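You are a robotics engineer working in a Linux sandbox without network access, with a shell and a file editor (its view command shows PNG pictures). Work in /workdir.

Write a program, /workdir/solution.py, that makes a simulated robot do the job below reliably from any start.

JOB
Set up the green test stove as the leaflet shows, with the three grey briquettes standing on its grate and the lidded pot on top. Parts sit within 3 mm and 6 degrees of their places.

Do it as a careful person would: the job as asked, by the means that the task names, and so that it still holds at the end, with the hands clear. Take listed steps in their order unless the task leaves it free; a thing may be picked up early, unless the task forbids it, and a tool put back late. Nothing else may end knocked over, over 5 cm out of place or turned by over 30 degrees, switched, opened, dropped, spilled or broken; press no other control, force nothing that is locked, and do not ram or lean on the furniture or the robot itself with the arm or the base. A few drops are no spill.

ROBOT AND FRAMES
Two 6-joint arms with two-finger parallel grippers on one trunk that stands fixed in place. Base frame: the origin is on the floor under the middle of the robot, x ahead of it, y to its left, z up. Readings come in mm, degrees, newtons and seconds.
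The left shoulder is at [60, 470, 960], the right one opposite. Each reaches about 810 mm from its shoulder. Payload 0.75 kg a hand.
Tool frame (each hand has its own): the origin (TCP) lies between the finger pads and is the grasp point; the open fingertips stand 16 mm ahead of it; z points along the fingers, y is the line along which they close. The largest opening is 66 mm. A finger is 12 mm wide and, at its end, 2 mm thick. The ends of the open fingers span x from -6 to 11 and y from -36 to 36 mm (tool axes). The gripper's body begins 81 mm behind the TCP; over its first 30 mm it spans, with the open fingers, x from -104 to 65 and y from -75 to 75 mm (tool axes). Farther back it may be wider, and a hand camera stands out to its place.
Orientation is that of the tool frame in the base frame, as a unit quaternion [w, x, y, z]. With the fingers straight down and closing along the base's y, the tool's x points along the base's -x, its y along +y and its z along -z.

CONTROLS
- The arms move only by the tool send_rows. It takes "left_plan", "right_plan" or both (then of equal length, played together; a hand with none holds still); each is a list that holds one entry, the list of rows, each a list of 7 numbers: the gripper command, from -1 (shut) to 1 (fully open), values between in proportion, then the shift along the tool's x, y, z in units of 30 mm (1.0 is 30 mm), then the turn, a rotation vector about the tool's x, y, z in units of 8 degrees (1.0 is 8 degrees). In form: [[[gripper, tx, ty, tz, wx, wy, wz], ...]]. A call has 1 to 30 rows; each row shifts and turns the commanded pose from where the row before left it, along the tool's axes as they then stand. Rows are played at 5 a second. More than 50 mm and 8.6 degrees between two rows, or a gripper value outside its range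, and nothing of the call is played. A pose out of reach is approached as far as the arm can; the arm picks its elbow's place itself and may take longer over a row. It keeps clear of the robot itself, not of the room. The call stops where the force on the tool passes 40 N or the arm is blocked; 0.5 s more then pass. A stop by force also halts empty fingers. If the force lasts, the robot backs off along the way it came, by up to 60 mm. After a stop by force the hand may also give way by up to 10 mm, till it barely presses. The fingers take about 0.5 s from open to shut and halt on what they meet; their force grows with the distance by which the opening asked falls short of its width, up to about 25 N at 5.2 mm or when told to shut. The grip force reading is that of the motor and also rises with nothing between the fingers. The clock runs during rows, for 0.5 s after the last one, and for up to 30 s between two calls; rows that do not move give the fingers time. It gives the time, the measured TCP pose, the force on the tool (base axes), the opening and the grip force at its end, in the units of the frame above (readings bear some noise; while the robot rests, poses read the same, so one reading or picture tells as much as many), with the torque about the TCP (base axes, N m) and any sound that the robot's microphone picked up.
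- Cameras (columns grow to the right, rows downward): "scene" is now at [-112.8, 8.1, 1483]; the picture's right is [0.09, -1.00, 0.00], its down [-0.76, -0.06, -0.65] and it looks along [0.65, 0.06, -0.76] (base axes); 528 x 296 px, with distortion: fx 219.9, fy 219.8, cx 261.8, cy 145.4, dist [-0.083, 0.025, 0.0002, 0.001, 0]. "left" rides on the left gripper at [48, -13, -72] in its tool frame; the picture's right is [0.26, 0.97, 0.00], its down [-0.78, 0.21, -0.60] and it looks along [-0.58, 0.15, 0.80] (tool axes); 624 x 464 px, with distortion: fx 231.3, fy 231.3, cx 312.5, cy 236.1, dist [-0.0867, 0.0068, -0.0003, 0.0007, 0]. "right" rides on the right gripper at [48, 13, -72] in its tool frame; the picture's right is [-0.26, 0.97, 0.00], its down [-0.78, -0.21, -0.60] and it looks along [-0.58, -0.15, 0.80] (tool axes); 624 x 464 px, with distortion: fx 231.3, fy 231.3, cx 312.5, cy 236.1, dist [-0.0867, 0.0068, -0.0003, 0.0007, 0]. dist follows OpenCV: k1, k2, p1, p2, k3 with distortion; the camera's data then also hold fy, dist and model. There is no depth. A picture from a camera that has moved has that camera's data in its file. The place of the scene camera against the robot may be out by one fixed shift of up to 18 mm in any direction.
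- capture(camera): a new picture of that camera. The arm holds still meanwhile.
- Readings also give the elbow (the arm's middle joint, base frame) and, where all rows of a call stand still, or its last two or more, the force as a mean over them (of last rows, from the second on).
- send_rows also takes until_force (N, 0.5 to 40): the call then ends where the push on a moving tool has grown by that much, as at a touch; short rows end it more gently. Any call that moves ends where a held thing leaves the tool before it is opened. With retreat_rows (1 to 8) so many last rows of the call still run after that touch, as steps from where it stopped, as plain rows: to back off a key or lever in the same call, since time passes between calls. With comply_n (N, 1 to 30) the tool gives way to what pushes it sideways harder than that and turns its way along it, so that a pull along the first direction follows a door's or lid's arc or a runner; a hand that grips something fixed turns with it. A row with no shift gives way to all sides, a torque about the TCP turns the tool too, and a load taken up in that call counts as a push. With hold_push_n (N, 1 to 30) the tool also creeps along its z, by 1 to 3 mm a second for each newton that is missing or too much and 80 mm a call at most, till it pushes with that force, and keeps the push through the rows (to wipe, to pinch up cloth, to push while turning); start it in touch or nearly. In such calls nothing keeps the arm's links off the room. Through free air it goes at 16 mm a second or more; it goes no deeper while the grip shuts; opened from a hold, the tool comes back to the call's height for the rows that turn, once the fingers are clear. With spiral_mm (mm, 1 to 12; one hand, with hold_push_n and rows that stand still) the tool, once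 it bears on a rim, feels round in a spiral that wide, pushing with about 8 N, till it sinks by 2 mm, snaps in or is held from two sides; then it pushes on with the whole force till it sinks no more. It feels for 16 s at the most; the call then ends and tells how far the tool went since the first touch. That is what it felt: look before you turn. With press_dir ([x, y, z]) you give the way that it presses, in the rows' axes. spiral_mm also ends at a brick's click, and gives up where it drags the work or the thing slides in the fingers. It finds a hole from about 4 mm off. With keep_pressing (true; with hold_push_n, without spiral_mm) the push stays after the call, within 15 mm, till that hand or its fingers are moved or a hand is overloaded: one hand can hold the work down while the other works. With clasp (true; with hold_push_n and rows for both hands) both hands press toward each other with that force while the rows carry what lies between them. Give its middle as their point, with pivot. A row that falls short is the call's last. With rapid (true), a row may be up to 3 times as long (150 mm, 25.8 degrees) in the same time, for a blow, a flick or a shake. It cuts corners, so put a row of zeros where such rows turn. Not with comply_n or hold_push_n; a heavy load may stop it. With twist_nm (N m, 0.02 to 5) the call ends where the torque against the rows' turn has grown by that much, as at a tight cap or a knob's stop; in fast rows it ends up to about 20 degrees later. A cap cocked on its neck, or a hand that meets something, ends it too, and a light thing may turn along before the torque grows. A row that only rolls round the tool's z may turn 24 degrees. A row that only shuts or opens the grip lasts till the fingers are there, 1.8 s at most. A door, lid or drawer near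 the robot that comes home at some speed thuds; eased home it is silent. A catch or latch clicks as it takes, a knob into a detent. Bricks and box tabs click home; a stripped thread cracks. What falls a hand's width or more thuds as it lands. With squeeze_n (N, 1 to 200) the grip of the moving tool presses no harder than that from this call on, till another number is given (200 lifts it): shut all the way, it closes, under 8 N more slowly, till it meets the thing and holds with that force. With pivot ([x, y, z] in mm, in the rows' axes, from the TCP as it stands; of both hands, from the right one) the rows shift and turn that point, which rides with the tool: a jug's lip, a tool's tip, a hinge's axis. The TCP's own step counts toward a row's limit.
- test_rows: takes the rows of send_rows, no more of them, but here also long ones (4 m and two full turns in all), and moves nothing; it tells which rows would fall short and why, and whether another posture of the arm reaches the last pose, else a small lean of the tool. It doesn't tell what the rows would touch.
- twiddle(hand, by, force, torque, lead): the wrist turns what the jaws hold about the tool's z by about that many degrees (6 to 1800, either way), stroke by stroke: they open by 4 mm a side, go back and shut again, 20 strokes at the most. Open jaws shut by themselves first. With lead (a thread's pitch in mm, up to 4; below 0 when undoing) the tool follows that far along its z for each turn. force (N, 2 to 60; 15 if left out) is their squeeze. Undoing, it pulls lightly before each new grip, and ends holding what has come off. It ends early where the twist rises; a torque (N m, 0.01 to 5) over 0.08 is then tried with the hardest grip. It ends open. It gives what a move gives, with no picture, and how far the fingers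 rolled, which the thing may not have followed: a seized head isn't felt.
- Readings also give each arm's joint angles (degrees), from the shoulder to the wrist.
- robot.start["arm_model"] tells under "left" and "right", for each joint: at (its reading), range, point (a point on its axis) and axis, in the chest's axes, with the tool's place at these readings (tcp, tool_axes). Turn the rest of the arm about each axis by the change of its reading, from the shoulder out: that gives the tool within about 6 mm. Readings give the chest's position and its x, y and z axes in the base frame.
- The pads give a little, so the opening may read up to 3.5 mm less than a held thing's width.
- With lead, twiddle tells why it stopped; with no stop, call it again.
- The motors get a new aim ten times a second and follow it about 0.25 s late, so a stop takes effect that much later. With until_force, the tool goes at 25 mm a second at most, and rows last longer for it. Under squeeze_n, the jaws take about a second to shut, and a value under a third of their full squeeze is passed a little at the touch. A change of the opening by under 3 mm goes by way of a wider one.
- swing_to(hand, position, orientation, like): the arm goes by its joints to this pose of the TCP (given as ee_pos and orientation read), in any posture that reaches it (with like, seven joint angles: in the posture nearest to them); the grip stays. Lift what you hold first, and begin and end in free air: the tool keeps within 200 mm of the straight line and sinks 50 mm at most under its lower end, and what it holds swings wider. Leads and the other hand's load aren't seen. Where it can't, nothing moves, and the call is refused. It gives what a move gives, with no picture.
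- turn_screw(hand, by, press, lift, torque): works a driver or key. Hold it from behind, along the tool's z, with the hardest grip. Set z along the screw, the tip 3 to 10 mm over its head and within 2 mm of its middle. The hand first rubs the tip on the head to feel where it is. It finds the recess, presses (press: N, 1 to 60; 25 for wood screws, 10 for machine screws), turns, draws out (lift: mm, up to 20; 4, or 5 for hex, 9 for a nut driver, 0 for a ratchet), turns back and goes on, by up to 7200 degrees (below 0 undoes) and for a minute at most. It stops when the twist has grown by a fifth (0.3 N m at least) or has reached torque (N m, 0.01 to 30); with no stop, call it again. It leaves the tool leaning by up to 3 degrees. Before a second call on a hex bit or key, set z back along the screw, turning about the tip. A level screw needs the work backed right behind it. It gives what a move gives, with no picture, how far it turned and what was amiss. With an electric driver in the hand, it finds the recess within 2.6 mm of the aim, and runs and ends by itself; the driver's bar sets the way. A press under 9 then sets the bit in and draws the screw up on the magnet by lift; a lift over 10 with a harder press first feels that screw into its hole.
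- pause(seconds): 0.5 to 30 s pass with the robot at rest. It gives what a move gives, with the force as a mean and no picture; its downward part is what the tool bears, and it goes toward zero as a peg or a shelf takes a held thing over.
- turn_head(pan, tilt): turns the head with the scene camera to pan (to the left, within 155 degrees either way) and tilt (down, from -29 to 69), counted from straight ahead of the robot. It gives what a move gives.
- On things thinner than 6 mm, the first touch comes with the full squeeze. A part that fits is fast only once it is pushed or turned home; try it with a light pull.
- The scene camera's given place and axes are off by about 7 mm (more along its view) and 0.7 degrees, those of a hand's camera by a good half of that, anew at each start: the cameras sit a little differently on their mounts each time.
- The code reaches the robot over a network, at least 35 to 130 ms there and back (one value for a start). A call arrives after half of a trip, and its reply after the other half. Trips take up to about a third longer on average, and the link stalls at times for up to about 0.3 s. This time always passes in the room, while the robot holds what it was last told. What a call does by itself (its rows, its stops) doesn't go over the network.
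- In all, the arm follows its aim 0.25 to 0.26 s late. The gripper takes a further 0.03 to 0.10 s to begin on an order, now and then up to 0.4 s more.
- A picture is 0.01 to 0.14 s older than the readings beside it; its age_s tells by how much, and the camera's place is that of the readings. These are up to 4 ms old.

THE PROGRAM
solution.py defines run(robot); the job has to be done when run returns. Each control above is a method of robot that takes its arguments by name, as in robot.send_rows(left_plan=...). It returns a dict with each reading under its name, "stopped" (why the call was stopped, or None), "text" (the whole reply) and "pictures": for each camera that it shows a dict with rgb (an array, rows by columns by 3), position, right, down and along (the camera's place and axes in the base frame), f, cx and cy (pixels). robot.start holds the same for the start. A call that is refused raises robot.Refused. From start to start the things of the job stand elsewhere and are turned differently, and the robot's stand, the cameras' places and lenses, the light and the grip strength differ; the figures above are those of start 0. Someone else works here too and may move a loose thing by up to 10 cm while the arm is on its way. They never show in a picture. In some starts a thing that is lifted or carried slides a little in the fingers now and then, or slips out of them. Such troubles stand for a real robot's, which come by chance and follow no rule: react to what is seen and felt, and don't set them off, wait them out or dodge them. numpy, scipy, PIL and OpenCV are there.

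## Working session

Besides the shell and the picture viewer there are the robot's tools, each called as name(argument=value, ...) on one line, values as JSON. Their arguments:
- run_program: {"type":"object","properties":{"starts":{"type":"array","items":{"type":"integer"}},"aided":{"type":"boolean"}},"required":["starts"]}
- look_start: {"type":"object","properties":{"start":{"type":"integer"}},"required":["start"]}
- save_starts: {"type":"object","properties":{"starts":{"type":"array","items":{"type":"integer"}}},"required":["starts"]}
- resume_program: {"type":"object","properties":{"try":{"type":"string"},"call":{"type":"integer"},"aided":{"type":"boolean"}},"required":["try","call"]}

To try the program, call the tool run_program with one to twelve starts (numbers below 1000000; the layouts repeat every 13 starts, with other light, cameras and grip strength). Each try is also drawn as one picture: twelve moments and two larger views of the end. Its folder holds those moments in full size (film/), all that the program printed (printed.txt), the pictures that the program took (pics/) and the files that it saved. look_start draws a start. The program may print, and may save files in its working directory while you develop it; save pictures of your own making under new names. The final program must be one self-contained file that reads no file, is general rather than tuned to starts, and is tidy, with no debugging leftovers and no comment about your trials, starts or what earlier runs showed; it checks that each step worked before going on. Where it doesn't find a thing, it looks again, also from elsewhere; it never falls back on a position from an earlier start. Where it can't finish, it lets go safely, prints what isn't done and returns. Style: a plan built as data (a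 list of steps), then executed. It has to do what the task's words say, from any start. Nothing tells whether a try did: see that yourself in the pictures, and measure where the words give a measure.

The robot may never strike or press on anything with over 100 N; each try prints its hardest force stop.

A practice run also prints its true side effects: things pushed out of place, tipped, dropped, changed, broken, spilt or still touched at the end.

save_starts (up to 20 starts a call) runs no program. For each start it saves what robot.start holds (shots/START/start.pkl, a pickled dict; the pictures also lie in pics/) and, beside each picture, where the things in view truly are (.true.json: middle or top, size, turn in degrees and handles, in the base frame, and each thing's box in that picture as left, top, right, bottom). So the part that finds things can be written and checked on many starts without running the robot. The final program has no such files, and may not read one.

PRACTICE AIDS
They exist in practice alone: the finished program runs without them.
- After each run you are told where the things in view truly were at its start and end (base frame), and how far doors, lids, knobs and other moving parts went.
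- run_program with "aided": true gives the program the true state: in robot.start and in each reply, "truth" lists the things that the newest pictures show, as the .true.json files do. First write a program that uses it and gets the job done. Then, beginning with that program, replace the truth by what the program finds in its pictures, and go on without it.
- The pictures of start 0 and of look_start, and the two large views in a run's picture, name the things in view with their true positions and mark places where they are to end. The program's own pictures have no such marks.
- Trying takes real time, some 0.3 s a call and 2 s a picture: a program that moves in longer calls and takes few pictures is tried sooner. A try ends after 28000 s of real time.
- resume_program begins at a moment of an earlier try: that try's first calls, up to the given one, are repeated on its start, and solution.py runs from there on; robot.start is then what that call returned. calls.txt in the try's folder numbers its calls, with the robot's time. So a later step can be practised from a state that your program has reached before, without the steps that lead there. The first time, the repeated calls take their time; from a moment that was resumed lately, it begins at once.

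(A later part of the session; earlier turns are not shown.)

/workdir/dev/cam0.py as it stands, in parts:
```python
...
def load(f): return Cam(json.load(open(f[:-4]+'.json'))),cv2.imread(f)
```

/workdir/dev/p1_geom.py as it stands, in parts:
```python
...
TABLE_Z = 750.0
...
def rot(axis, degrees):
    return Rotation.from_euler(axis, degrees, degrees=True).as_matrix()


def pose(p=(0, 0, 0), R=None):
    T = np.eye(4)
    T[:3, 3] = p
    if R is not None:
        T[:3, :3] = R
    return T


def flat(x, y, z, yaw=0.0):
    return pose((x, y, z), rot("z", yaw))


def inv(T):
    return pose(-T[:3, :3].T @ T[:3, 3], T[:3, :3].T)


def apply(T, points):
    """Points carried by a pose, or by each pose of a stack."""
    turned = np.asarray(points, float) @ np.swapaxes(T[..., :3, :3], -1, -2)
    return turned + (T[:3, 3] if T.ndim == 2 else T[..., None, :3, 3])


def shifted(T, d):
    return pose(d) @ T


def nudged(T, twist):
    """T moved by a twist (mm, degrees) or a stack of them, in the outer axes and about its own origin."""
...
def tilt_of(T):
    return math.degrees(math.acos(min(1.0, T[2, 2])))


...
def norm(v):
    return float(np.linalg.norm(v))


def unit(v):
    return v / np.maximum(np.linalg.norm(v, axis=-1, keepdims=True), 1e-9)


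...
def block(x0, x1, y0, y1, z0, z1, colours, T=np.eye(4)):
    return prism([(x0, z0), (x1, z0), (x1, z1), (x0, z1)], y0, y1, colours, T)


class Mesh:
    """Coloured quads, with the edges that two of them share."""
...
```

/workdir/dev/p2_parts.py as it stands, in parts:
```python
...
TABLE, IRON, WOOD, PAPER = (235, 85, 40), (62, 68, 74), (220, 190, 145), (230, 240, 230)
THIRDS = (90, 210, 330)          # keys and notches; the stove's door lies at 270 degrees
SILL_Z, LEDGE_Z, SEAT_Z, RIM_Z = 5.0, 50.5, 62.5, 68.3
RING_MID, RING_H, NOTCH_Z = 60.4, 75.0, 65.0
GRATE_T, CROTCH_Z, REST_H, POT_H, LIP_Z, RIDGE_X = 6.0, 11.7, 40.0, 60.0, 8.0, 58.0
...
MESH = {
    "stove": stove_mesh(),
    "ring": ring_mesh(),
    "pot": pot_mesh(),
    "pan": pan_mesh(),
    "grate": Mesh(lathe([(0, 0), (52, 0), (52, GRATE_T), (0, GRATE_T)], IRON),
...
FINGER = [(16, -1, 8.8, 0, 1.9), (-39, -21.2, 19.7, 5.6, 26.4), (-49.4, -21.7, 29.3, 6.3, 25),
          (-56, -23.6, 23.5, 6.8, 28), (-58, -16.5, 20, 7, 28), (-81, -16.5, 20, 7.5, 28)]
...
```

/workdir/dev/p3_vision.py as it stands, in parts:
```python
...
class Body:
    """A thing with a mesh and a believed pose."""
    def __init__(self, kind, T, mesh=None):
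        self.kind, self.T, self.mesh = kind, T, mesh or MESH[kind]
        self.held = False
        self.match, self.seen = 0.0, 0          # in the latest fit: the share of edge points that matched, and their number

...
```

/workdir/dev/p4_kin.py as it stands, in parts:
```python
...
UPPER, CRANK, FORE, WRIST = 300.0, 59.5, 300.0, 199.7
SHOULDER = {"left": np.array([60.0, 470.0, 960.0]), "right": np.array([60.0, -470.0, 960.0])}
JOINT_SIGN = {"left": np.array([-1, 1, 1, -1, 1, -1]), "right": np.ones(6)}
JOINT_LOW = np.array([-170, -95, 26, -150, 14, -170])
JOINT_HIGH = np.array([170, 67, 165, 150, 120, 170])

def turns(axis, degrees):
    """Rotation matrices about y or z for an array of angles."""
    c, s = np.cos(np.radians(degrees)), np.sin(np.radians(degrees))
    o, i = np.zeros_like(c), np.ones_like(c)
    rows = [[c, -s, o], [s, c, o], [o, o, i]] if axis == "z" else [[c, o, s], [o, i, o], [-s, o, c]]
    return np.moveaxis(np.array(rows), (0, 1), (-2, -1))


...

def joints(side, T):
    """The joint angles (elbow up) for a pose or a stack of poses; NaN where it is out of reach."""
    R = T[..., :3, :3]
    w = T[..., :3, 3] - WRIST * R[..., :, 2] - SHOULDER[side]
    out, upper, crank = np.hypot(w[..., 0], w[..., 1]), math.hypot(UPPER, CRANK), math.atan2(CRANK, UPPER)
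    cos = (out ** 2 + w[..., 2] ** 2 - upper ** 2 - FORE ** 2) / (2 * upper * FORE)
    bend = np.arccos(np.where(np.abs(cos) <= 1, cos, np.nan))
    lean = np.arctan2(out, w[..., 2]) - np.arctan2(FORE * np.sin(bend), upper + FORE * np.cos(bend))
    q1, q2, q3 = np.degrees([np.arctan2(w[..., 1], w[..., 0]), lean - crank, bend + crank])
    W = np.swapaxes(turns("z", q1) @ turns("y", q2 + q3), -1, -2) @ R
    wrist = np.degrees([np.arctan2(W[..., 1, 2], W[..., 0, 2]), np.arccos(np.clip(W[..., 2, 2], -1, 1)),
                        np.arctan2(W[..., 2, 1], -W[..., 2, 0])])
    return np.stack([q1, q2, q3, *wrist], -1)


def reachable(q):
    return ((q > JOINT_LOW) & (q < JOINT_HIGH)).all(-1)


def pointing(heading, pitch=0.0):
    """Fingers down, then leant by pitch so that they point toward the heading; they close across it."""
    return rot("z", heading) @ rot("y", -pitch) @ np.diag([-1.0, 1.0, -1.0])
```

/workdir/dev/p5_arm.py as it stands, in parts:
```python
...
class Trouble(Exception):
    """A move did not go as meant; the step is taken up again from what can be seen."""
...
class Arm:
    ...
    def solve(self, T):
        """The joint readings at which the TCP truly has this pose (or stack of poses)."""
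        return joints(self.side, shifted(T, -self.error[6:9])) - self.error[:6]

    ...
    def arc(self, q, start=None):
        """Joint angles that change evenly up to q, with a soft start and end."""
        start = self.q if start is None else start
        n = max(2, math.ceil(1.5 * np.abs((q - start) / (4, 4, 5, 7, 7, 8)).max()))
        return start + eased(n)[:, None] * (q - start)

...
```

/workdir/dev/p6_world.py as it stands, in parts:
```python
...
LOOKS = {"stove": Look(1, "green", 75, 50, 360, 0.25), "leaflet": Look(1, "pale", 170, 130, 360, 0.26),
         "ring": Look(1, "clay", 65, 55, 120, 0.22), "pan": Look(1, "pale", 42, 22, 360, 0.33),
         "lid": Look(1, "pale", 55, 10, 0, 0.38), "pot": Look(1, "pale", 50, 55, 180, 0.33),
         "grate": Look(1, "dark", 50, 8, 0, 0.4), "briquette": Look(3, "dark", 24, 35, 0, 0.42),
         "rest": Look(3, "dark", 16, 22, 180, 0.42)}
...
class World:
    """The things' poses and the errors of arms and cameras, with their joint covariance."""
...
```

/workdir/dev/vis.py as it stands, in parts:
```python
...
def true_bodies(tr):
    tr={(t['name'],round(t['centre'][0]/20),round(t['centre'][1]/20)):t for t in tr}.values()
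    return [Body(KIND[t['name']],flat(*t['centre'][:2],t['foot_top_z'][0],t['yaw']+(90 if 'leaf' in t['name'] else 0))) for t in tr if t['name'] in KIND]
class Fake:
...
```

```bash
cd /workdir; cat dev/p5_arm.py dev/p6_world.py
```

```text
# ---------------------------------------------------------------- driving an arm

WEIGHTS = np.array([0.00166, 0.00127, 0.0009])      # at elbow, wrist and TCP: degrees of shoulder sag per mm of lever
SOFTNESS = np.array([0, 1, 0.66, 3.0, 2.0, 0])      # of each joint, against the shoulder
FRICTION = np.array([0.2, 0.4, 0.42, 0.18, 0.28, 0.3])     # degrees by which each joint trails its command
SLIP = np.array([0.3, 0.15, 0.4, 0.4, 0.5, 0.5])           # degrees of motion over which that builds up


class Trouble(Exception):
    """A move did not go as meant; the step is taken up again from what can be seen."""


def eased(n):
    t = np.arange(1, n + 1) / n
    return t * t * (3 - 2 * t)


class Arm:
    """One arm: where it truly is for given readings, and what to command so that it gets to given readings."""

    DOUBT = (0.7, 0.7, 0.7, 3.5, 3, 3.5, 6, 6, 3, 2, 2, 2, 0.25, 0.25, 0.25)

    def __init__(self, robot, side):
        self.robot, self.side = robot, side
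        self.error = np.zeros(15)               # joint zeros, shift of the base, twist of the camera on its mount
        self.nominal = inv(self.reading(robot.start)) @ View(robot.start["pictures"][side]).T
        self.checks = 3                         # pictures in which the fingers are yet to be fitted
        self.aim = None                         # the commanded pose, where it is known
        self.lean, self.trim = np.zeros(6), np.zeros(6)
        self.grip, self.travel = 1.0, 0.0
        self.load, self.hold = None, None       # the thing held, and its pose as the camera has it
        self.note(robot.start)

    def reading(self, reply):
        w, x, y, z = reply[self.side + "_orientation"]
        return pose(reply[self.side + "_ee_pos"], Rotation.from_quat([x, y, z, w]).as_matrix())

    def note(self, reply):
        self.q = joints(self.side, self.reading(reply))
        self.opening = reply[self.side + "_opening"]

    def correct(self, step):
        self.error = self.error + step

    def tool(self, error=None):
        """The true pose of the TCP."""
        error = self.error if error is None else error
        return shifted(links(self.side, self.q + error[:6])[-1], error[6:9])

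    def camera(self, error=None):
        error = self.error if error is None else error
        return self.tool(error) @ nudged(self.nominal, error[9:])

    def slope(self, of):
        """How the pose of the tool or the camera changes with each of the arm's errors."""
        here = of()
        return np.array([gap(here, of(self.error + 0.01 * e)) / 0.01 for e in np.eye(15)]).T

    def solve(self, T):
        """The joint readings at which the TCP truly has this pose (or stack of poses)."""
        return joints(self.side, shifted(T, -self.error[6:9])) - self.error[:6]

    def command(self, q):
        """The pose to ask for so that the joints come to q in spite of gravity and friction."""
        frames = np.array(links(self.side, q))
        origins, sag = frames[:, :3, 3], np.zeros(6)
        for j, column in ((1, 1), (2, 1), (3, 2), (4, 1)):
            moment = np.cross((origins[[2, 4, 5]] - origins[j]), (0, 0, -1)) @ frames[j, :3, column]
            sag[j] = SOFTNESS[j] * (WEIGHTS * moment)[(j > 1) + (j > 2):].sum()
        band = FRICTION + 0.57 * np.abs(sag) * (0, 1, 0, 0, 0, 0)
        return links(self.side, q - sag + band * self.lean + self.trim)[-1]

    def sync(self):
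        self.lean = np.zeros(6)
        self.aim = self.command(self.q)
        x, y, z, w = Rotation.from_matrix(self.aim[:3, :3]).as_quat().tolist()
        try:
            self.note(self.robot.swing_to(hand=self.side, position=self.aim[:3, 3].tolist(), orientation=[w, x, y, z]))
        except self.robot.Refused:
            self.aim = links(self.side, self.q)[-1]

    def play(self, poses, **options):
        """Sends rows that lead the commanded pose through these poses."""
        rows = []
        for T in poses:
            whole = gap(self.aim, T)
            parts = max(1, math.ceil(norm(whole[:3]) / 45), math.ceil(norm(whole[3:]) / 8))
            for _ in range(parts):
                R = self.aim[:3, :3].T
                rows.append([self.grip, *(R @ whole[:3] / parts / 30).tolist(), *(R @ whole[3:] / parts / 8).tolist()])
                self.aim = nudged(self.aim, whole / parts)
        for first in range(0, len(rows), 30):
            reply = self.robot.send_rows(**{self.side + "_plan": [rows[first:first + 30]]}, **options)
            self.note(reply)
            if reply["stopped"]:
                self.aim = None
                raise Trouble(f"the {self.side} arm was stopped: {reply['stopped']}")

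    def follow(self, path, free=True):
        """Leads the joints along a path. After a move in free air, what was missed trims later commands."""
        if not np.isfinite(path).all():
            raise Trouble(f"the way leads out of the {self.side} arm's reach")
        if self.aim is None:
            self.sync()
        path, poses = np.r_[[self.q], path], []
        for i in range(int(len(path) == 2), len(path)):
            ahead = path[min(i + 2, len(path) - 1)] - path[max(i - 1, 0)]
            self.lean = np.clip(self.lean + ahead / SLIP, -1, 1)
            poses.append(self.command(path[i]))
        self.lean[1] = 0                        # else the shoulder creeps on
        self.play(poses + [poses[-1], self.command(path[-1])])
        self.travel += np.abs(np.diff(path, axis=0)).max(1).sum()
        if free:
            self.trim = np.clip(self.trim + 0.25 * np.clip(path[-1] - self.q, -0.6, 0.6), -1.5, 1.5)

    def line(self, T, step=20.0, start=None):
        """Joint angles along the straight way to a pose, with a soft start and end."""
        start = self.tool() if start is None else start
        whole = gap(start, T)
        n = max(2, math.ceil(1.5 * max(norm(whole[:3]), 4 * norm(whole[3:])) / step))
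        return self.solve(nudged(start, eased(n)[:, None] * whole))

    def arc(self, q, start=None):
        """Joint angles that change evenly up to q, with a soft start and end."""
        start = self.q if start is None else start
        n = max(2, math.ceil(1.5 * np.abs((q - start) / (4, 4, 5, 7, 7, 8)).max()))
        return start + eased(n)[:, None] * (q - start)

    def settle(self, T, within=0.5, point=(0, 0, 0), tries=6):
        """Goes to a pose and corrects till a point of the tool lies sideways within so many mm of its aim."""
        for _ in range(tries):
            self.follow(self.line(T, 12) if norm(gap(self.tool(), T)) > 4 else self.solve(T)[None])
            miss = apply(self.tool(), point) - apply(T, point)
            if norm(miss * (1, 1, 0.4)) < within:
                break

    def relax(self):
        """The command that leaves the joints at rest where they are."""
        if self.aim is None:
            self.sync()
        self.lean = np.zeros(6)
        return self.command(self.q)

    def jaws(self, opening, **options):
        rest = self.relax()
        self.play([rest])
        self.grip = float(np.clip(opening / 33 - 1, -1, 1))
        self.play([rest] * 3, **options)


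# ---------------------------------------------------------------- what is where

# For each kind: how many there are, its colour family, the radius and height of that patch of colour,
# the turn after which it looks the same (0: any) and the least score at which a sighting is believed.
Look = namedtuple("Look", "count family radius height period least")
LOOKS = {"stove": Look(1, "green", 75, 50, 360, 0.25), "leaflet": Look(1, "pale", 170, 130, 360, 0.26),
         "ring": Look(1, "clay", 65, 55, 120, 0.22), "pan": Look(1, "pale", 42, 22, 360, 0.33),
         "lid": Look(1, "pale", 55, 10, 0, 0.38), "pot": Look(1, "pale", 50, 55, 180, 0.33),
         "grate": Look(1, "dark", 50, 8, 0, 0.4), "briquette": Look(3, "dark", 24, 35, 0, 0.42),
         "rest": Look(3, "dark", 16, 22, 180, 0.42)}
ON_TABLE = (15, 15, 0.3, 0.1, 0.1, 10)          # doubts: mm and degrees
IN_HAND = (1.5, 1.5, 1.5, 2, 2, 2)
CAMERA_NOISE = (0.2, 0.2, 0.2, 0.08, 0.08, 0.08)
CELL = 5.0
FIELD = np.stack(np.meshgrid(np.arange(130, 900, CELL), np.arange(-560, 860, CELL), indexing="ij"), -1)


class Head:
    """The scene camera, with the error of its given pose."""

    DOUBT = (12, 12, 12, 0.7, 0.7, 0.7)
    side, load = "scene", None

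    def __init__(self):
        self.given, self.error = np.eye(4), np.zeros(6)

    def correct(self, step):
        self.error = self.error + step

    def camera(self):
        return nudged(self.given, self.error)

    def slope(self, of):
        return np.eye(6)


class World:
    """The things' poses and the errors of arms and cameras, with their joint covariance."""

    def __init__(self, robot):
        self.robot, self.things = robot, []
        self.P, self.rows = np.zeros((0, 0)), {}
        self.head = Head()
        self.arms = [Arm(robot, side) for side in ("left", "right")]
        for eye in (self.head, *self.arms):
            self.reset(eye, eye.DOUBT)

    def reset(self, owner, doubt):
        if owner not in self.rows:
            self.rows[owner] = len(self.P) + np.arange(len(doubt))
            self.P = np.pad(self.P, (0, len(doubt)))
        rows = self.rows[owner]
        self.P[rows], self.P[:, rows] = 0, 0
        self.loosen(owner, doubt)

    def loosen(self, owner, doubt):
        rows = self.rows[owner][:len(doubt)]
        self.P[rows, rows] += np.square(doubt)

    def doubt(self, owner):
        return np.sqrt(np.diag(self.P)[self.rows[owner]])

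    def prior(self, eye, bodies):
        """How the twists of some bodies and of a camera follow from the errors, and their covariance."""
        A, noise = np.zeros((6 * len(bodies) + 6, len(self.P))), []
        for i, body in enumerate(bodies):
            if body.kind == "fingers":
                A[6 * i:6 * i + 6, self.rows[eye]] = eye.slope(eye.tool)
            elif not body.held:
                A[6 * i:6 * i + 6, self.rows[body]] = np.eye(6)
            blur = 0.2 + 0.002 * norm(body.T[:3, 3] - eye.camera()[:3, 3]) * (4 if body.kind == "leaflet" else 1)
            noise += IN_HAND if body.held else (blur,) * 3 + (0.3, 0.3, 1.2 * blur)
        A[-6:, self.rows[eye]] = eye.slope(eye.camera)
        return A, A @ self.P @ A.T + np.diag(np.square(noise + list(CAMERA_NOISE)))

    def fuse(self, eye, view, bodies, least=0.45, learn=True):
        """Fits bodies in a picture and corrects all errors by those that match. Gives these bodies."""
        homes, start = {b: b.T for b in [*self.things, *bodies]}, view.T
        while bodies:
            A, S = self.prior(eye, bodies)
            after = view.fit(bodies, self.things, S)
            moved = np.concatenate([gap(homes[b], b.T) * (not b.held) for b in bodies] + [gap(eye.camera(), view.T)])
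            good = [b for b in bodies if b.match > least and b.seen > 12]
            if eye.load in good:
                eye.hold = inv(view.T) @ eye.load.T
            for body, T in homes.items():
                body.T = T
            if good == bodies:
                gain = np.linalg.solve(S, A @ self.P).T
                step = gain @ moved
                for owner, rows in self.rows.items():
                    owner.correct(step[rows])
                if learn:
                    self.P -= gain @ (S - after) @ gain.T
                    self.P = (self.P + self.P.T) / 2
                break
            bodies, view.T = good, start
        view.T = eye.camera()
        self.carry()
        return bodies

    def carry(self):
        for arm in self.arms:
            if arm.load:
                arm.load.T = arm.camera() @ arm.hold

    def picture(self, eye):
        """A new picture, with the camera where it is believed to be and the hand masked out."""
        view = View(self.robot.capture(camera=eye.side)["pictures"][eye.side])
        if eye is self.head:
            eye.given = view.T
        else:
            eye.q = joints(eye.side, view.T @ inv(eye.nominal))
            self.loosen(eye, 0.012 * math.sqrt(eye.travel) * np.array([0.4, 0.5, 0.5, 1, 1, 1]))
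            eye.travel = 0.0
            view.T = eye.camera()
            self.carry()
            if eye.checks and eye.opening > 60:
                eye.checks -= 1
                self.fuse(eye, view, [Body("fingers", eye.tool(), finger_mesh(eye.opening, FINGER[:3]))], 0.3)
            view.free[view.silhouette(hand_mesh(eye.opening), eye.tool(), 4)] = 0
        view.T = eye.camera()
        return view

    def look(self, eye):
        """Takes a picture and learns from it. Gives the picture and the things that were where they should be."""
        view = self.picture(eye)
        for body in self.things:
            body.match, body.seen = 0.0, 0
        near = [b for b in self.things if eye is self.head or norm(b.T[:3, 3] - view.T[:3, 3]) < 520]
        edges = [e for e in view.edges(near, self.things) if len(e.points) > 15 and (not e.body.held or e.body is eye.load)]
        shown = [e.body for e in edges]
        fixed = [e for e in edges if not e.body.held]
        if fixed and min(view.leeway(e, self.prior(eye, [e.body])[1]) for e in fixed) > 4:
            bodies = [e.body for e in fixed]
            view.T = inv(view.search(bodies, self.things, view.T, self.prior(eye, [])[1])) @ view.T
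            self.fuse(eye, view, bodies, learn=False)
        unsure = [b for b in shown if b.kind in ("stove", "ring", "pot") and not b.held and self.doubt(b)[5] > 3]
        if unsure and eye is not self.head:
            self.fuse(eye, view, shown, learn=False)
            for body in unsure:
                body.T = view.best_turn(body, self.things, np.arange(-18, 19, 1.5))
        return view, self.fuse(eye, view, shown)

    def sightings(self, view, kind, others, stances=(np.eye(4),)):
        """Poses at which a kind of thing seems to be on the table, best first."""
        look, colours = LOOKS[kind], view.colours()
        unexplained = colours[look.family].copy()
        for body in others:
            unexplained &= ~view.silhouette(body.mesh, body.T, 1)
        rays = view.rays(np.dstack([FIELD, np.full(FIELD.shape[:2], TABLE_Z + look.height)]))
        shown = view.shows(rays)
        patch, table = (view.sample(m.astype(np.float32), rays) * shown for m in (unexplained, colours["table"]))
        narrow, wide = 0.65 * look.radius / CELL, 1.4 * look.radius / CELL + 2
        blob = cv2.GaussianBlur(patch, (0, 0), narrow) - cv2.GaussianBlur(patch, (0, 0), wide)
        blob *= np.minimum(cv2.GaussianBlur(table, (0, 0), wide) / 0.4, 1) ** 2
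        found = []
        for _ in range(4 * look.count + 1):
            if blob.max() < 0.02:
                break
            x, y = FIELD[np.unravel_index(blob.argmax(), blob.shape)]
            blob *= np.linalg.norm(FIELD - (x, y), axis=2) > 1.3 * look.radius
            for stance in stances:
                body = Body(kind, flat(x, y, TABLE_Z) @ stance)
                period = look.period if stance[2, 2] > 0.99 else 360
                body.T = view.scan(body, others, 12 + 0.5 * look.radius, np.arange(0, period or 1, min(15, 700 / look.radius)))[1]
                camera = view.T
                view.fit([body], others, np.diag(np.square([4, 4, 0.3, 0.1, 0.1, 6, 0.3, 0.3, 2, 0.1, 0.1, 0.1])))
                view.T = camera
                edge = view.edges([body], others)[0]
                whole = len(view.edges([body], anywhere=True)[0].points)
                if len(edge.points) > max(12, 0.4 * whole):
                    found.append((body.match * view.scores(edge, body.T[None], 1)[0], body.T))
        return [T for score, T in sorted(found, key=lambda entry: -entry[0]) if score > look.least]

    def of_kind(self, kind):
        return [b for b in self.things if b.kind == kind]

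    def census(self, view):
        """Adds the things that are still missing, as far as a picture shows them."""
        for kind, look in LOOKS.items():
            if len(self.of_kind(kind)) < look.count:
                for T in self.sightings(view, kind, self.things):
                    apart = all(norm(b.T[:3, 3] - T[:3, 3]) > 22 for b in self.things)
                    if apart and len(self.of_kind(kind)) < look.count:
                        body = Body(kind, T)
                        if kind == "stove":
                            body.T = view.best_turn(body, [], np.arange(0, 360, 4))
                        self.things.append(body)
                        self.reset(body, ON_TABLE)
```

```bash
cd /workdir; cat dev/vis.py dev/t2.py dev/e6.py; cat dev/t4.py; python3 -c "
import pickle
L=pickle.load(open('dev/layouts.pkl','rb'))
print(type(L)); 
k=list(L)[0] if isinstance(L,dict) else 0
print(L[k])
"
```

```text
import sys,os,json,pickle,glob,time
D='/workdir/dev'
for f in ('p1_geom.py','p2_parts.py','p3_vision.py','p4_kin.py','p5_arm.py','p6_world.py'): exec(compile(open(D+'/'+f).read(),f,'exec'))
np.set_printoptions(precision=2,suppress=True,linewidth=170)
def picture(f):
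    d=json.load(open(f[:-4]+'.json')); d['rgb']=cv2.imread(f)[:,:,::-1].copy(); return d
def overlay(v,bodies,others=(),pad=12,size=400,flip=True,whole=False):
    pts=[]
    for e in v.edges(bodies,others):
        if not len(e.points): continue
        m=v.measure(e,3); err=v.residuals(e,*m[:2])[0]
        pts+=[(uv,(0,255,0) if abs(r)<1 and w>0 else (0,255,255) if w>0 else (255,0,255)) for uv,r,w in zip(v.pixels(v.rays(apply(e.body.T,e.points))),err,m[2])]
    uv=np.array([p for p,_ in pts]) if pts and not whole else np.array([[0,0],v.rgb.shape[1::-1]])
    c=(uv.min(0)+uv.max(0))/2; s=size/((uv.max(0)-uv.min(0)).max()+2*pad)
    k=-s if flip else s
    M=np.array([[k,0,size/2-k*c[0]],[0,k,size/2-k*c[1]]])
    im=(255*(v.rgb[:,:,::-1]/255)**0.7); im[v.free<1]=im[v.free<1]*0.7+(50,20,0)
    im=cv2.warpAffine(im.astype(np.uint8),M,(size,size),flags=cv2.INTER_CUBIC)
    for p,col in pts: cv2.circle(im,tuple(int(x) for x in np.round((M@np.r_[p,1])*16)),16,col,-1,cv2.LINE_AA,4)
    return im
def sheet(ims,cols,out='pics/m.png'):
    ims=list(ims)
    while len(ims)%cols: ims.append(np.zeros_like(ims[0]))
    cv2.imwrite(out,np.vstack([np.hstack(ims[i:i+cols]) for i in range(0,len(ims),cols)]))
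def label(im,t): cv2.putText(im,t,(3,14),0,0.45,(0,255,255),1,cv2.LINE_AA); return im

def qR(q): return Rotation.from_quat([q[1],q[2],q[3],q[0]]).as_matrix()
def jq(r,h): return np.array(r[h+'_joint angles'])[[0,1,3,4,5,6]]*JOINT_SIGN[h]
def rT(r,h): return pose(r[h+'_ee_pos'],qR(r[h+'_orientation']))
KIND={'silver ash pan':'pan','black grate':'grate','grey test briquette':'briquette','clay fire ring':'ring','black pot rest':'rest','silver test pot':'pot','silver pot lid':'lid','green stove body':'stove'}
KIND['stove leaflet']='leaflet'
def true_bodies(tr):
    tr={(t['name'],round(t['centre'][0]/20),round(t['centre'][1]/20)):t for t in tr}.values()
    return [Body(KIND[t['name']],flat(*t['centre'][:2],t['foot_top_z'][0],t['yaw']+(90 if 'leaf' in t['name'] else 0))) for t in tr if t['name'] in KIND]
class Fake:
    def __init__(s,start): s.start=start; s.next=None
    def capture(s,camera): return {'pictures':{camera:s.next}}
def survey_logs():
    for f in sorted(glob.glob('runs/01[13]_*/log.pkl')):
        LOG,st,sc,E=pickle.load(open(f,'rb')); yield f[5:-8],LOG,st,sc
exec(open('dev/vis.py').read())
def report(W,B):
    P=[];Q=[];Y=[];K=[]
    for b in W.things:
        c=min((c for c in B if c.kind==b.kind),key=lambda c:norm(b.T[:2,3]-c.T[:2,3])); P.append(b.T[:2,3]);Q.append(c.T[:2,3]);K.append(b.kind); Y.append(wrap(yaw_of(b.T)-yaw_of(c.T),LOOKS[b.kind].period or 1e-9))
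    P,Q=np.array(P),np.array(Q); ok=(np.linalg.norm(P-Q,axis=1)<40)&(np.array(K)!='leaflet'); p,q=P-P[ok].mean(0),Q-Q[ok].mean(0)
    a=np.arctan2((q[ok,0]*p[ok,1]-q[ok,1]*p[ok,0]).sum(),(p[ok]*q[ok]).sum()); r=np.linalg.norm(p-q@rot('z',np.degrees(a))[:2,:2].T,axis=1)
    return '%d (%.0f,%.0f,%.1f) '%(len(P),*(P-Q)[ok].mean(0),np.degrees(a))+' '.join(k[:2]+'%.1f'%e+('/%.0f'%(y-np.degrees(a)) if LOOKS[k].period else '') for k,e,y in zip(K,r,Y))
ims=[]
for name,LOG,st,sc in list(survey_logs())[int(sys.argv[1])::2]:
    R=Fake(st); W=World(R); R.next=sc['pictures']['scene']
    B=true_bodies(sc['truth']+[t for t in st['truth'] if 'stove body' in t['name']])
    t=time.time(); W.census(W.picture(W.head)); W.look(W.head); n0=len(W.things); t1=time.time(); o=''
    for s,pic,op in LOG:
        a=W.arms[s=='right']; R.next=pic; a.travel=60; v,good=W.look(a); o+=' %d/%d'%(len(good),sum(b.seen>15 for b in W.things))
        if len(ims)<6 and sys.argv[1]=='0': ims.append(overlay(v,W.things,whole=True,size=460))
        W.census(v)
    print(name[4:],'%.0f+%.0fs'%(t1-t,time.time()-t1),n0,o,report(W,B))
if ims: sheet(ims,3)
import pickle
PARK = {"left": pose((300, 560, 1130), pointing(20, 10)), "right": pose((300, -560, 1130), pointing(-20, 10))}
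def run(robot):
    A={s:Arm(robot,s) for s in('left','right')}; LOG=[]; ERR=[]
    for s,a in A.items():
        T=a.tool(); a.follow(np.r_[a.line(shifted(T,(0,0,max(1,1110-T[2,3]))))]); a.follow(a.arc(a.solve(PARK[s])))
    robot.turn_head(pan=0,tilt=50); sc=dict(robot.capture(camera='scene'))
    S=np.array([t['centre'] for t in robot.start['truth']+sc['truth'] if 'stove body' in t['name']][0])
    rng=np.random.default_rng(0)
    for s,a in A.items():
        Ts={'left':[pose((S[0]-90,S[1]+120,1060),pointing(-25,15)),pose((S[0]+20,S[1]+100,980),pointing(-35,5))],
            'right':[pose((S[0]-70,S[1]-340,1020),pointing(25,15)),pose((S[0]-60,S[1]-180,950),pointing(45,30))]}[s]
        for T in Ts:
            a.follow(a.arc(a.solve(T))); e=[gap(T,a.tool())]
            c=robot.capture(camera=s); LOG.append((s,c['pictures'][s],a.opening))
            for i in range(3): a.follow(a.solve(T)[None]); e.append(gap(T,a.tool()))
            T2=shifted(T,(0,0,-8)); a.follow(a.line(T2,4)); e.append(gap(T2,a.tool()))
            ERR.append(e)
        a.follow(a.line(shifted(a.tool(),(0,0,60)))); a.follow(a.arc(a.solve(pose((300,150 if s=='left' else -300,1110),pointing(0,10))))); a.follow(a.arc(a.solve(PARK[s])))
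    pickle.dump((LOG,dict(robot.start),sc,ERR),open('log.pkl','wb'))
exec(open('dev/vis.py').read())
ims=[]
for name,LOG,st,sc in list(survey_logs())[:8]:
    R=Fake(st); W=World(R); R.next=sc['pictures']['scene']
    B=true_bodies(sc['truth']+[t for t in st['truth'] if 'stove body' in t['name']]); W.things=B
    for b in B: W.reset(b,(.5,.5,.1,.1,.1,.5) if b.kind!='leaflet' else (5,5,.1,.1,.1,1))
    S=W.of_kind('stove')[0]; G=W.of_kind('ring')[0]; o=[];o2=[]
    def ev(v,body,yaws):
        home=body.T; out=[]
        for yaw in yaws:
            body.T = nudged(home, (0, 0, 0, 0, 0, yaw)); edge = v.edges([body], B, 900)[0]
            t = np.abs((edge.runs[:, :2] * unit(edge.points[:, 1::-1] * (1, -1))).sum(1)) < 0.8
            out.append((v.scores(edge.only(t), body.T[None], 1)[0]-0.17)*t.sum()*edge.spacing if t.sum()>3 else 0)
        body.T=home; return np.array(out)
    for s,pic,op in [('scene',sc['pictures']['scene'],0)]+LOG:
        a=W.head if s=='scene' else W.arms[s=='right']; R.next=pic; a.travel=60; v,good=W.look(a)
        e=ev(v,S,[0,120,240]); o.append('%.0f'%(e[0]-e[1:].max()))
        e=ev(v,G,np.arange(0,120,6)); o2.append('%.0f'%(e[0]-e[2:-1].max()))
    print(name,'stove',o,'ring',o2)
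    if len(ims)<4:
        v.free[:]=1; c=v.pixels(v.rays(apply(G.T,(0,0,40)))); im=cv2.getRectSubPix(v.rgb[:,:,::-1].astype(np.uint8).copy(),(200,200),tuple(map(float,c))); ims.append(cv2.resize(im[::-1,::-1],(340,340),interpolation=cv2.INTER_CUBIC))
sheet(ims,4)
<class 'dict'>
[{'name': 'silver ash pan', 'centre': [356.0, -276.0, 764.0], 'size': [68.0, 140.0, 29.0], 'yaw': -71.0, 'tilt': 0, 'foot_top_z': [750.0, 779.0], 'box': [565, 88, 634, 187]}, {'name': 'black grate', 'centre': [460.0, 277.0, 774.0], 'size': [104.0, 104.0, 48.0], 'yaw': -84.0, 'tilt': 0, 'foot_top_z': [750.0, 798.0]}, {'name': 'grey test briquette', 'centre': [315.0, -77.0, 783.0], 'size': [35.0, 35.0, 66.0], 'yaw': -48.0, 'tilt': 0, 'foot_top_z': [750.0, 816.0]}, {'name': 'grey test briquette', 'centre': [488.0, -237.0, 783.0], 'size': [35.0, 35.0, 66.0], 'yaw': -95.0, 'tilt': 0, 'foot_top_z': [750.0, 816.0], 'box': [579, 196, 597, 202]}, {'name': 'grey test briquette', 'centre': [478.0, -309.0, 783.0], 'size': [35.0, 35.0, 66.0], 'yaw': -4.0, 'tilt': 0, 'foot_top_z': [750.0, 816.0], 'box': [552, 194, 573, 200]}, {'name': 'clay fire ring', 'centre': [480.0, -114.0, 787.0], 'size': [131.0, 129.0, 75.0], 'yaw': -103.0, 'tilt': 0, 'foot_top_z': [750.0, 825.0], 'box': [608, 159, 656, 199]}, {'name': 'black pot rest', 'centre': [350.0, 305.0, 770.0], 'size': [38.0, 16.0, 40.0], 'yaw': -124.0, 'tilt': 0, 'foot_top_z': [750.0, 790.0]}, {'name': 'black pot rest', 'centre': [286.0, 317.0, 770.0], 'size': [38.0, 16.0, 40.0], 'yaw': -10.0, 'tilt': 0, 'foot_top_z': [750.0, 790.0]}, {'name': 'black pot rest', 'centre': [313.0, 144.0, 770.0], 'size': [38.0, 16.0, 40.0], 'yaw': 102.0, 'tilt': 0, 'foot_top_z': [750.0, 790.0]}, {'name': 'silver test pot', 'centre': [638.0, 344.0, 780.0], 'size': [154.0, 114.0, 60.0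], 'yaw': 84.0, 'tilt': 0, 'foot_top_z': [750.0, 810.0]}, {'name': 'silver pot lid', 'centre': [653.0, -114.0, 768.0], 'size': [118.0, 118.0, 37.0], 'yaw': -86.0, 'tilt': 0, 'foot_top_z': [750.0, 787.0]}, {'name': 'green stove body', 'centre': [450.0, 100.0, 785.0], 'size': [150.0, 150.0, 71.0], 'yaw': -45.0, 'tilt': 0, 'foot_top_z': [750.0, 821.0]}, {'name': 'pink serving spoon', 'centre': [647.0, 37.0, 757.0], 'size': [198.0, 56.0, 16.0], 'yaw': 166.0, 'tilt': 1, 'foot_top_z': [748.0, 766.0]}]
```

View /workdir/start0/pics/000_scene.png

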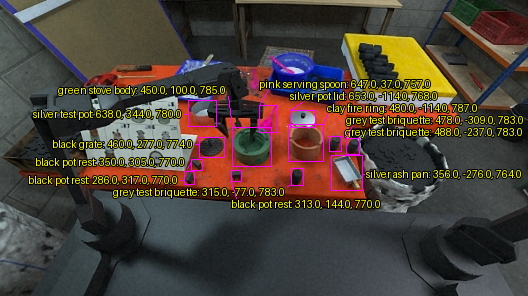

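```bash
cd /workdir; python3 - <<'E'
import re
s=open('dev/p4_kin.py').read()
old=s[s.index('def turns'):s.index('def joints')]
new='''def turns(axis, degrees, offset=(0, 0, 0)):
    """Poses turned about y or z by an angle or by each of an array of angles."""
    c, s = np.cos(np.radians(degrees)), np.sin(np.radians(degrees))
    a, b = (0, 1) if axis == "z" else (2, 0)
    T = np.tile(pose(offset), np.shape(degrees) + (1, 1))
    T[..., a, a], T[..., a, b], T[..., b, a], T[..., b, b] = c, -s, s, c
    return T


def links(side, q):
    """The frames after each joint, the last of them at the TCP."""
    T, frames = pose(SHOULDER[side]), []
    offsets = [(0, 0, 0), (0, 0, 0), (CRANK, 0, UPPER), (0, 0, FORE), (0, 0, 0), (0, 0, WRIST)]
    for axis, angle, offset in zip("zyyzyz", np.moveaxis(q, -1, 0), offsets):
        T = T @ turns(axis, angle, offset)
        frames.append(T)
    return frames


'''
s=s.replace(old,new)
s=s.replace('W = np.swapaxes(turns("z", q1) @ turns("y", q2 + q3), -1, -2) @ R','W = np.swapaxes(turns("z", q1) @ turns("y", q2 + q3), -1, -2)[..., :3, :3] @ R')
s=s.replace('''JOINT_SIGN = {"left": np.array([-1, 1, 1, -1, 1, -1]), "right": np.ones(6)}\n''','')
s=s.replace('''def reachable(q):
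    return ((q > JOINT_LOW) & (q < JOINT_HIGH)).all(-1)
''','''def strain(q):
    """A cost that grows as joints near their limits, and is infinite out of reach."""
    room = np.nan_to_num(np.minimum(q - JOINT_LOW, JOINT_HIGH - q), nan=-1)
    cost = 3 * (np.maximum(1 - room / (20, 15, 22, 60, 20, 50), 0) ** 2).sum(-1) + ((q[..., 3] / 90) ** 2 + (q[..., 5] / 250) ** 2)
    return np.where(room.min(-1) > 2, cost, np.inf)
''')
open('dev/p4_kin.py','w').write(s)
s=open('dev/vis.py').read()
s=s.replace("for f in ('p1_geom.py','p2_parts.py','p3_vision.py','p4_kin.py','p5_arm.py','p6_world.py'): exec(compile(open(D+'/'+f).read(),f,'exec'))",
"for f in sorted(glob.glob(D+'/p[1-9]_*.py')): exec(compile(open(f).read(),f,'exec'))\nJOINT_SIGN = {'left': np.array([-1, 1, 1, -1, 1, -1]), 'right': np.ones(6)}")
open('dev/vis.py','w').write(s)
s=open('dev/p5_arm.py').read()
s=s.replace('''    def camera(self, error=None):''','''    def frames(self, q):
        """The true poses of the links for joint readings or a stack of them."""
        return [shifted(T, self.error[6:9]) for T in links(self.side, q + self.error[:6])]

    def camera(self, error=None):''')
open('dev/p5_arm.py','w').write(s)
s=open('dev/p3_vision.py').read()
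s=s.replace('''        self.held = False
''','''        self.held, self.step = False, None      # step: the one of the plan for which it was put in place
''')
open('dev/p3_vision.py','w').write(s)
E
cat > dev/p7_clear.py <<'E'


# ---------------------------------------------------------------- keeping clear

def tube(r0, r1, z0, z1):
    """The distance of points from an upright tube, or a cylinder if r0 is 0."""
    r0 = r0 or -r1
    return lambda p: outside(np.abs(np.stack([np.hypot(p[:, 0], p[:, 1]) - (r0 + r1) / 2, p[:, 2] - (z0 + z1) / 2], 1))
                             - ((r1 - r0) / 2, (z1 - z0) / 2))


def box(low, high, T=np.eye(4)):
    """The distance of points from a box."""
    return lambda p: outside(np.abs(apply(inv(T), p) - np.add(low, high) / 2) - np.subtract(high, low) / 2)


def outside(excess):
    return np.linalg.norm(np.maximum(excess, 0), axis=1) + np.minimum(excess.max(1), 0)


SOLIDS = {
    "stove": [tube(53.4, 75, 0, RIM_Z + 1), tube(0, 75, 0, LEDGE_Z)],
    "ring": [tube(55.6, 65.3, 0, RING_H)],
    "pot": [tube(55, 57, 0, POT_H), tube(0, 57, 0, 3), box((56, -15, 41), (76.5, 15, 48.5)), box((-76.5, -15, 41), (-56, 15, 48.5))],
    "pan": [box((-34, -38, 0), (34, 69.5, 28.3)), box((-6.3, -70, 8), (6.3, -38, 26))],
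    "grate": [tube(0, 52, 0, GRATE_T), tube(0, 6.2, 0, 47.3)],
    "briquette": [tube(0, 17.7, 0, 66)],
    "rest": [box((-19, -8, 20), (19, 8, REST_H)), box((-14.5, -8, 0), (14.5, 8, 20))],
    "lid": [tube(0, 59, 0, 10), tube(0, 35, 0, 15), tube(0, 12, 0, 37)],
    "leaflet": [box((-6, -218, 0), (12, 218, 313), pose((-96.5, 0, 0), rot("y", 30.2))), box((-100, -214, 0), (100, 214, 4)),
                box((RIDGE_X, -218, 0), (100, 218, 235))],
}


def skin(quads, spacing, margin):
    """Balls (x, y, z, radius) spread over some quads."""
    points = []
    for a, b, c, d in quads:
        u, v = (np.linspace(0, 1, 2 + int(max(norm(e), norm(f)) / spacing * 2)) for e, f in ((b - a, c - d), (d - a, c - b)))
        points.append(np.linspace(a + np.outer(u, b - a), d + np.outer(u, c - d), len(v)).reshape(-1, 3))
    points = np.concatenate(points)
    points = points[np.unique(np.round(points / spacing), axis=0, return_index=True)[1]]
    return np.c_[points, np.full(len(points), margin)]


BALLS = {kind: skin(mesh.quads, 14, 4) for kind, mesh in MESH.items() if kind != "leaflet"}
FINGER_BALLS = np.array([(x, y, z, 1.5 + (16 - z) / 30) for upper, lower in zip(FINGER, FINGER[1:])
                         for z, a, b, inner, outer in np.linspace(upper, lower, 1 + int((upper[0] - lower[0]) / 7), endpoint=False)
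                         for x in np.linspace(a, b, 4) for y in (inner, outer)])
BODY_BALLS = np.r_[skin(Mesh(block(-28, 28, -75, 75, -115, -81, IRON), block(28, 65, -32, 32, -100, -70, IRON),
                             block(-110, -28, -40, 40, -165, -95, IRON)).quads, 17, 10),
                   [(0, 0, z, 48) for z in (-130, -155, -180, -205)]]
FOREARM_BALLS = np.array([(0, 0, z, 55) for z in range(-270, 1, 27)])


def placed(balls, T):
    """Balls carried to a pose or to each pose of a stack, as one list."""
    centres = apply(T, balls[:, :3]).reshape(-1, 3)
    return np.c_[centres, np.resize(balls[:, 3], len(centres))]


def arm_balls(arm, q, opening):
    frames, finger = arm.frames(q), FINGER_BALLS + (0, opening / 2, 0, 0)
    return np.r_[placed(np.r_[finger, finger * (1, -1, 1, 1), BODY_BALLS], frames[5]), placed(FOREARM_BALLS, frames[3])]


def room(balls, kind, T):
    """The least gap, up to 40 mm, between some balls and a thing."""
    size = 340 if kind == "leaflet" else 105
    near = balls[((balls[:, :3] - T[:3, 3]) ** 2).sum(1) < (balls[:, 3] + size + 40) ** 2]
    local = apply(inv(T), near[:, :3])
    return min((solid(local) - near[:, 3]).min(initial=40) for solid in SOLIDS[kind])


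def headroom(balls):
    return (balls[:, 2] - balls[:, 3]).min() - TABLE_Z


def raised(arm, q, height):
    """Joint angles that hold the hand higher, drawn in as far as reach demands."""
    T = shifted(arm.frames(q)[5], (0, 0, height))
    inward = unit((SHOULDER[arm.side] - T[:3, 3]) * (1, 1, 0))
    options = arm.solve(nudged(T, np.outer(np.arange(0, 260, 10), np.r_[inward, 0, 0, 0])))
    fits = np.flatnonzero(np.isfinite(strain(options)) & (np.abs(options - q).max(1) < 70))
    return options[fits[0]] if len(fits) else q


def route(arm, goal, things, ready):
    """A path of joint angles to a goal that keeps the arm and its load clear of the things and the table."""
    def least_gap(q):
        balls = arm_balls(arm, q, arm.opening)
        if arm.load:
            balls = np.r_[balls, placed(BALLS[arm.load.kind], arm.frames(q)[5] @ arm.grasp())]
        return min([headroom(balls) - 15] + [room(balls, b.kind, b.T) for b in things if not b.held])

    wanted = min(18, least_gap(arm.q) - 1.5, least_gap(goal) - 1.5)
    lifts = sorted(((a, b) for a in (0, 50, 110, 190) for b in (0, 50, 110, 190)), key=sum)
    for between in ([], [ready]):
        for first, last in lifts:
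            stops = [arm.q, *[raised(arm, arm.q, first)][:first], *between, *[raised(arm, goal, last)][:last], goal]
            path = np.concatenate([arm.arc(b, a) for a, b in zip(stops, stops[1:])])
            if least_gap(np.r_[path, (path[1:] + path[:-1]) / 2]) >= wanted:
                return path
    raise Trouble(f"there is no clear way for the {arm.side} arm")


# ---------------------------------------------------------------- choosing arm and grip

Grip = namedtuple("Grip", "T width opening cost")       # the tool's pose in the thing's frame, and the jaws shut and open
Move = namedtuple("Move", "cost thing arm grip turn goal way blockers sweep")
PAD_X = 2.5
LIFT = np.array([(0, 0, 0), (0, 0, 25), (0, 0, 55), (0, 0, 85)], float)
BLOCKED, RELAYED = 12.0, 5.0                            # costs of first setting a part aside, and of putting it down on the way


def grips(point, heading, pitches, width, opening, easy_pitch, cost=0.0):
    return [Grip(pose(point, pointing(heading, pitch)) @ pose((-PAD_X, 0, 0)), width, opening, cost + (pitch / easy_pitch) ** 2)
            for pitch in pitches]


def wall_grips(radius, z, angles, *details):
    return [grip for a in angles for side in (90, -90) for grip in grips(rot("z", a) @ (radius, 0, z), a + side, *details)]


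GRIPS = {
    "pan": grips((0, -57, 22), 90, range(20, 56, 5), 12.6, 30, 45),
    "grate": grips((0, 0, 38), 0, range(-20, 51, 10), 12.4, 34, 35),
    "briquette": grips((0, 0, 50), 0, range(-20, 71, 10), 35.4, 54, 35),
    "ring": wall_grips(RING_MID, 66, range(112, 190, 13), range(-30, 51, 10), 9.7, 25, 15),
    "rest": grips((0, 0, 41), 0, range(-30, 61, 10), 15.8, 34, 35) + grips((0, 0, 41), 90, range(-30, 61, 10), 38, 56, 35, 2),
    "pot": wall_grips(56, 52, range(40, 141, 10), range(-30, 71, 10), 2, 22, 22),
    "lid": grips((0, 0, 35), 0, range(-20, 61, 10), 22, 44, 35),
}


def symmetries(kind):
    return turns("z", np.arange(0, 360, LOOKS[kind].period or 15))


class Visit:
    """For one arm and one place of a thing: the cost of each grip at each equivalent turn, refined on demand."""

    def __init__(self, arm, thing, T, way, things, carrying):
        self.arm, self.kind, self.T, self.carrying = arm, thing.kind, T, carrying
        self.others = [b for b in things if b is not thing]
        self.stops = np.array([shifted(T, offset) for offset in way])
        self.q = arm.solve(self.stops @ symmetries(self.kind)[:, None] @ np.array([g.T for g in GRIPS[self.kind]])[:, None, None])
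        self.cost = strain(self.q).max(-1) + np.where(np.abs(np.diff(self.q, axis=2)).max((2, 3)) < 40, 0, np.inf)
        self.checked = {}

    def refine(self, g, k):
        """Adds the cost of nearness to other things. Loose parts in the way are noted; anything else forbids it."""
        hand = arm_balls(self.arm, self.q[g, k], GRIPS[self.kind][g].opening)
        both = np.r_[hand, placed(BALLS[self.kind], self.stops)] if self.carrying else hand
        blockers = []
        self.cost[g, k] += 0 if min(headroom(hand), room(hand, self.kind, self.T)) > 0 else np.inf
        for body in self.others:
            loose = body.kind in GRIPS and not body.step
            space = room(both if loose or body.kind == "leaflet" else hand, body.kind, body.T)
            blockers += [body] * bool(loose and space < 0)
            self.cost[g, k] += 1.5 * math.exp(-space / 8) if space >= 0 else BLOCKED if loose else np.inf
        self.checked[g, k] = blockers, both


def best_move(thing, starts, goals, limit=np.inf):
    """The cheapest move, given visits of the same arms to its start and its goal; None if it costs more than limit."""
    best = None
    for start, goal in zip(starts, goals):
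        while True:
            total = start.cost.min(1) + goal.cost.min(1) + [grip.cost for grip in GRIPS[thing.kind]]
            g = int(total.argmin())
            if total[g] >= limit:
                break
            i, j = int(start.cost[g].argmin()), int(goal.cost[g].argmin())
            if (g, i) not in start.checked:
                start.refine(g, i)
            elif (g, j) not in goal.checked:
                goal.refine(g, j)
            else:
                limit, turn = total[g], symmetries(thing.kind)
                best = Move(limit, thing, start.arm, GRIPS[thing.kind][g], turn[i], turn[j], goal,
                            start.checked[g, i][0] + goal.checked[g, j][0], np.r_[start.checked[g, i][1], goal.checked[g, j][1]])
    return best
E
python3 - <<'E'
s=open('/workdir/dev/p5_arm.py').read()
s=s.replace('''    def slope(self, of):''','''    def grasp(self):
        """The pose of the load in the tool's frame."""
        return nudged(self.nominal, self.error[9:]) @ self.hold

    def slope(self, of):''')
open('/workdir/dev/p5_arm.py','w').write(s)
E
cat > dev/t5.py <<'E'
exec(open('dev/vis.py').read())
L=pickle.load(open('dev/layouts.pkl','rb')); st=pickle.load(open(glob.glob('runs/013_start13/log.pkl')[0],'rb'))[1]
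up=lambda *h: np.array([(0,0,z) for z in (0,)+h],float)
ST=[('pan',flat(0,-25,SILL_Z),np.array([(0,0,2),(0,-40,3),(0,-85,3),(0,-128,3),(0,-128,45),(0,-128,85)],float)),('grate',flat(0,0,LEDGE_Z),up(26,60))]
ST+=[('briquette',flat(*(rot('z',a)@(28,0,56.5))),up(20,50,85)) for a in (30,150,270)]
ST+=[('ring',flat(0,0,SEAT_Z),up(14,45,80))]+[('rest',flat(0,0,0,a)@flat(RING_MID,0,SEAT_Z+NOTCH_Z-CROTCH_Z),up(26,60)) for a in THIRDS]
ST+=[('pot',flat(0,0,155.8),up(10,45)),('lid',flat(0,0,155.8+52),up(14,45))]
print(len(BODY_BALLS),len(FINGER_BALLS),{k:len(v) for k,v in BALLS.items()})
for n in sorted(L):
    W=World(Fake(st)); B=true_bodies(L[n]); S=[b for b in B if b.kind=='stove'][0]
    B=[b for b in B if b.kind!='leaflet']+[Body('leaflet',flat(S.T[0,3]-26,S.T[1,3]+465,750))]; o=''; t=time.time()
    for kind,P,way in ST:
        G=S.T@P; w=way@S.T[:3,:3].T; ms=[]
        for b in B:
            if b.kind==kind and not b.step:
                ms.append((best_move(b,[Visit(a,b,b.T,LIFT,B,False) for a in W.arms],[Visit(a,b,G,w,B,True) for a in W.arms]),b))
        m,b=min(ms,key=lambda e:e[0].cost if e[0] else 1e9)
        o+=' %s:%s'%(kind[:2],'%s%.0f/%.0f%s'%(m.arm.side[0].upper(),np.degrees(np.arctan2(m.grip.T[2,0],m.grip.T[2,2])*-1+np.pi)%360*0+tilt_of(m.grip.T@np.diag([1,1,-1,1])),m.cost,''.join('!'+x.kind[0] for x in m.blockers)+('e' if kind=='rest' and m.grip.width>30 else '')) if m else 'none')
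        b.T=G; b.step=1
    print(n,o,'%.0fs'%(time.time()-t))
E
OMP_NUM_THREADS=1 python3 dev/t5.py
```

```text
238 128 {'stove': 444, 'ring': 310, 'pot': 203, 'pan': 97, 'grate': 64, 'briquette': 50, 'rest': 35, 'lid': 144}
0  pa:none gr:L10/1 br:L10/1 br:none br:R30/3 ri:R30/9 re:L0/2 re:L10/3 re:L30/3 po:L40/5 li:R50/4 1s
1  pa:none gr:L20/1 br:L10/1 br:none br:R30/3 ri:R40/9 re:L10/2 re:L0/2 re:L20/2 po:L20/1 li:R50/4 1s
2  pa:none gr:L10/1 br:L30/2 br:none br:R30/3 ri:R30/9 re:L0/2 re:L0/2 re:L20/3 po:L20/2 li:R50/3 1s
3  pa:none gr:L10/1 br:R40/3 br:none br:R30/2 ri:R30/6 re:L0/2 re:L10/2 re:L10/2 po:L0/1 li:R40/2 1s
4  pa:none gr:L20/1 br:R40/4 br:none br:R30/2 ri:R30/7 re:L20/3e re:L10/2 re:none po:none li:R50/3 0s
5  pa:none gr:L20/1 br:L20/1 br:none br:R30/3 ri:R40/9 re:L0/2 re:L10/2 re:L20/3 po:L0/2 li:R50/3 1s
6  pa:none gr:L10/1 br:R50/6 br:L50/20!r br:R40/4 ri:L0/2 re:L0/2 re:L10/3 re:L10/3e po:L0/0 li:R50/4 1s
7  pa:none gr:L20/1 br:L10/1 br:none br:R30/3 ri:R40/9 re:L0/2 re:L0/2 re:L10/5 po:L30/3 li:R50/3 1s
8  pa:none gr:L10/1 br:L20/1 br:L20/1 br:R50/6 ri:none re:L10/2 re:L0/2 re:L20/3 po:L40/5 li:none 1s
9  pa:none gr:L20/1 br:R40/4 br:none br:R30/3 ri:R40/9 re:L0/2 re:L0/2 re:L30/3 po:L40/5 li:R50/4 1s
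10  pa:none gr:L10/1 br:L20/1 br:none br:R30/3 ri:R30/9 re:L0/2 re:L0/2 re:L20/3 po:L30/4 li:R50/4 1s
11  pa:none gr:L10/1 br:R30/2 br:none br:R20/2 ri:R10/3 re:L0/2 re:L0/2 re:R30/4e po:L40/5 li:R30/1 1s
12  pa:none gr:L10/1 br:R50/6 br:none br:R40/3 ri:none re:L10/3e re:L0/2 re:L30/3 po:none li:R60/6 1s
```

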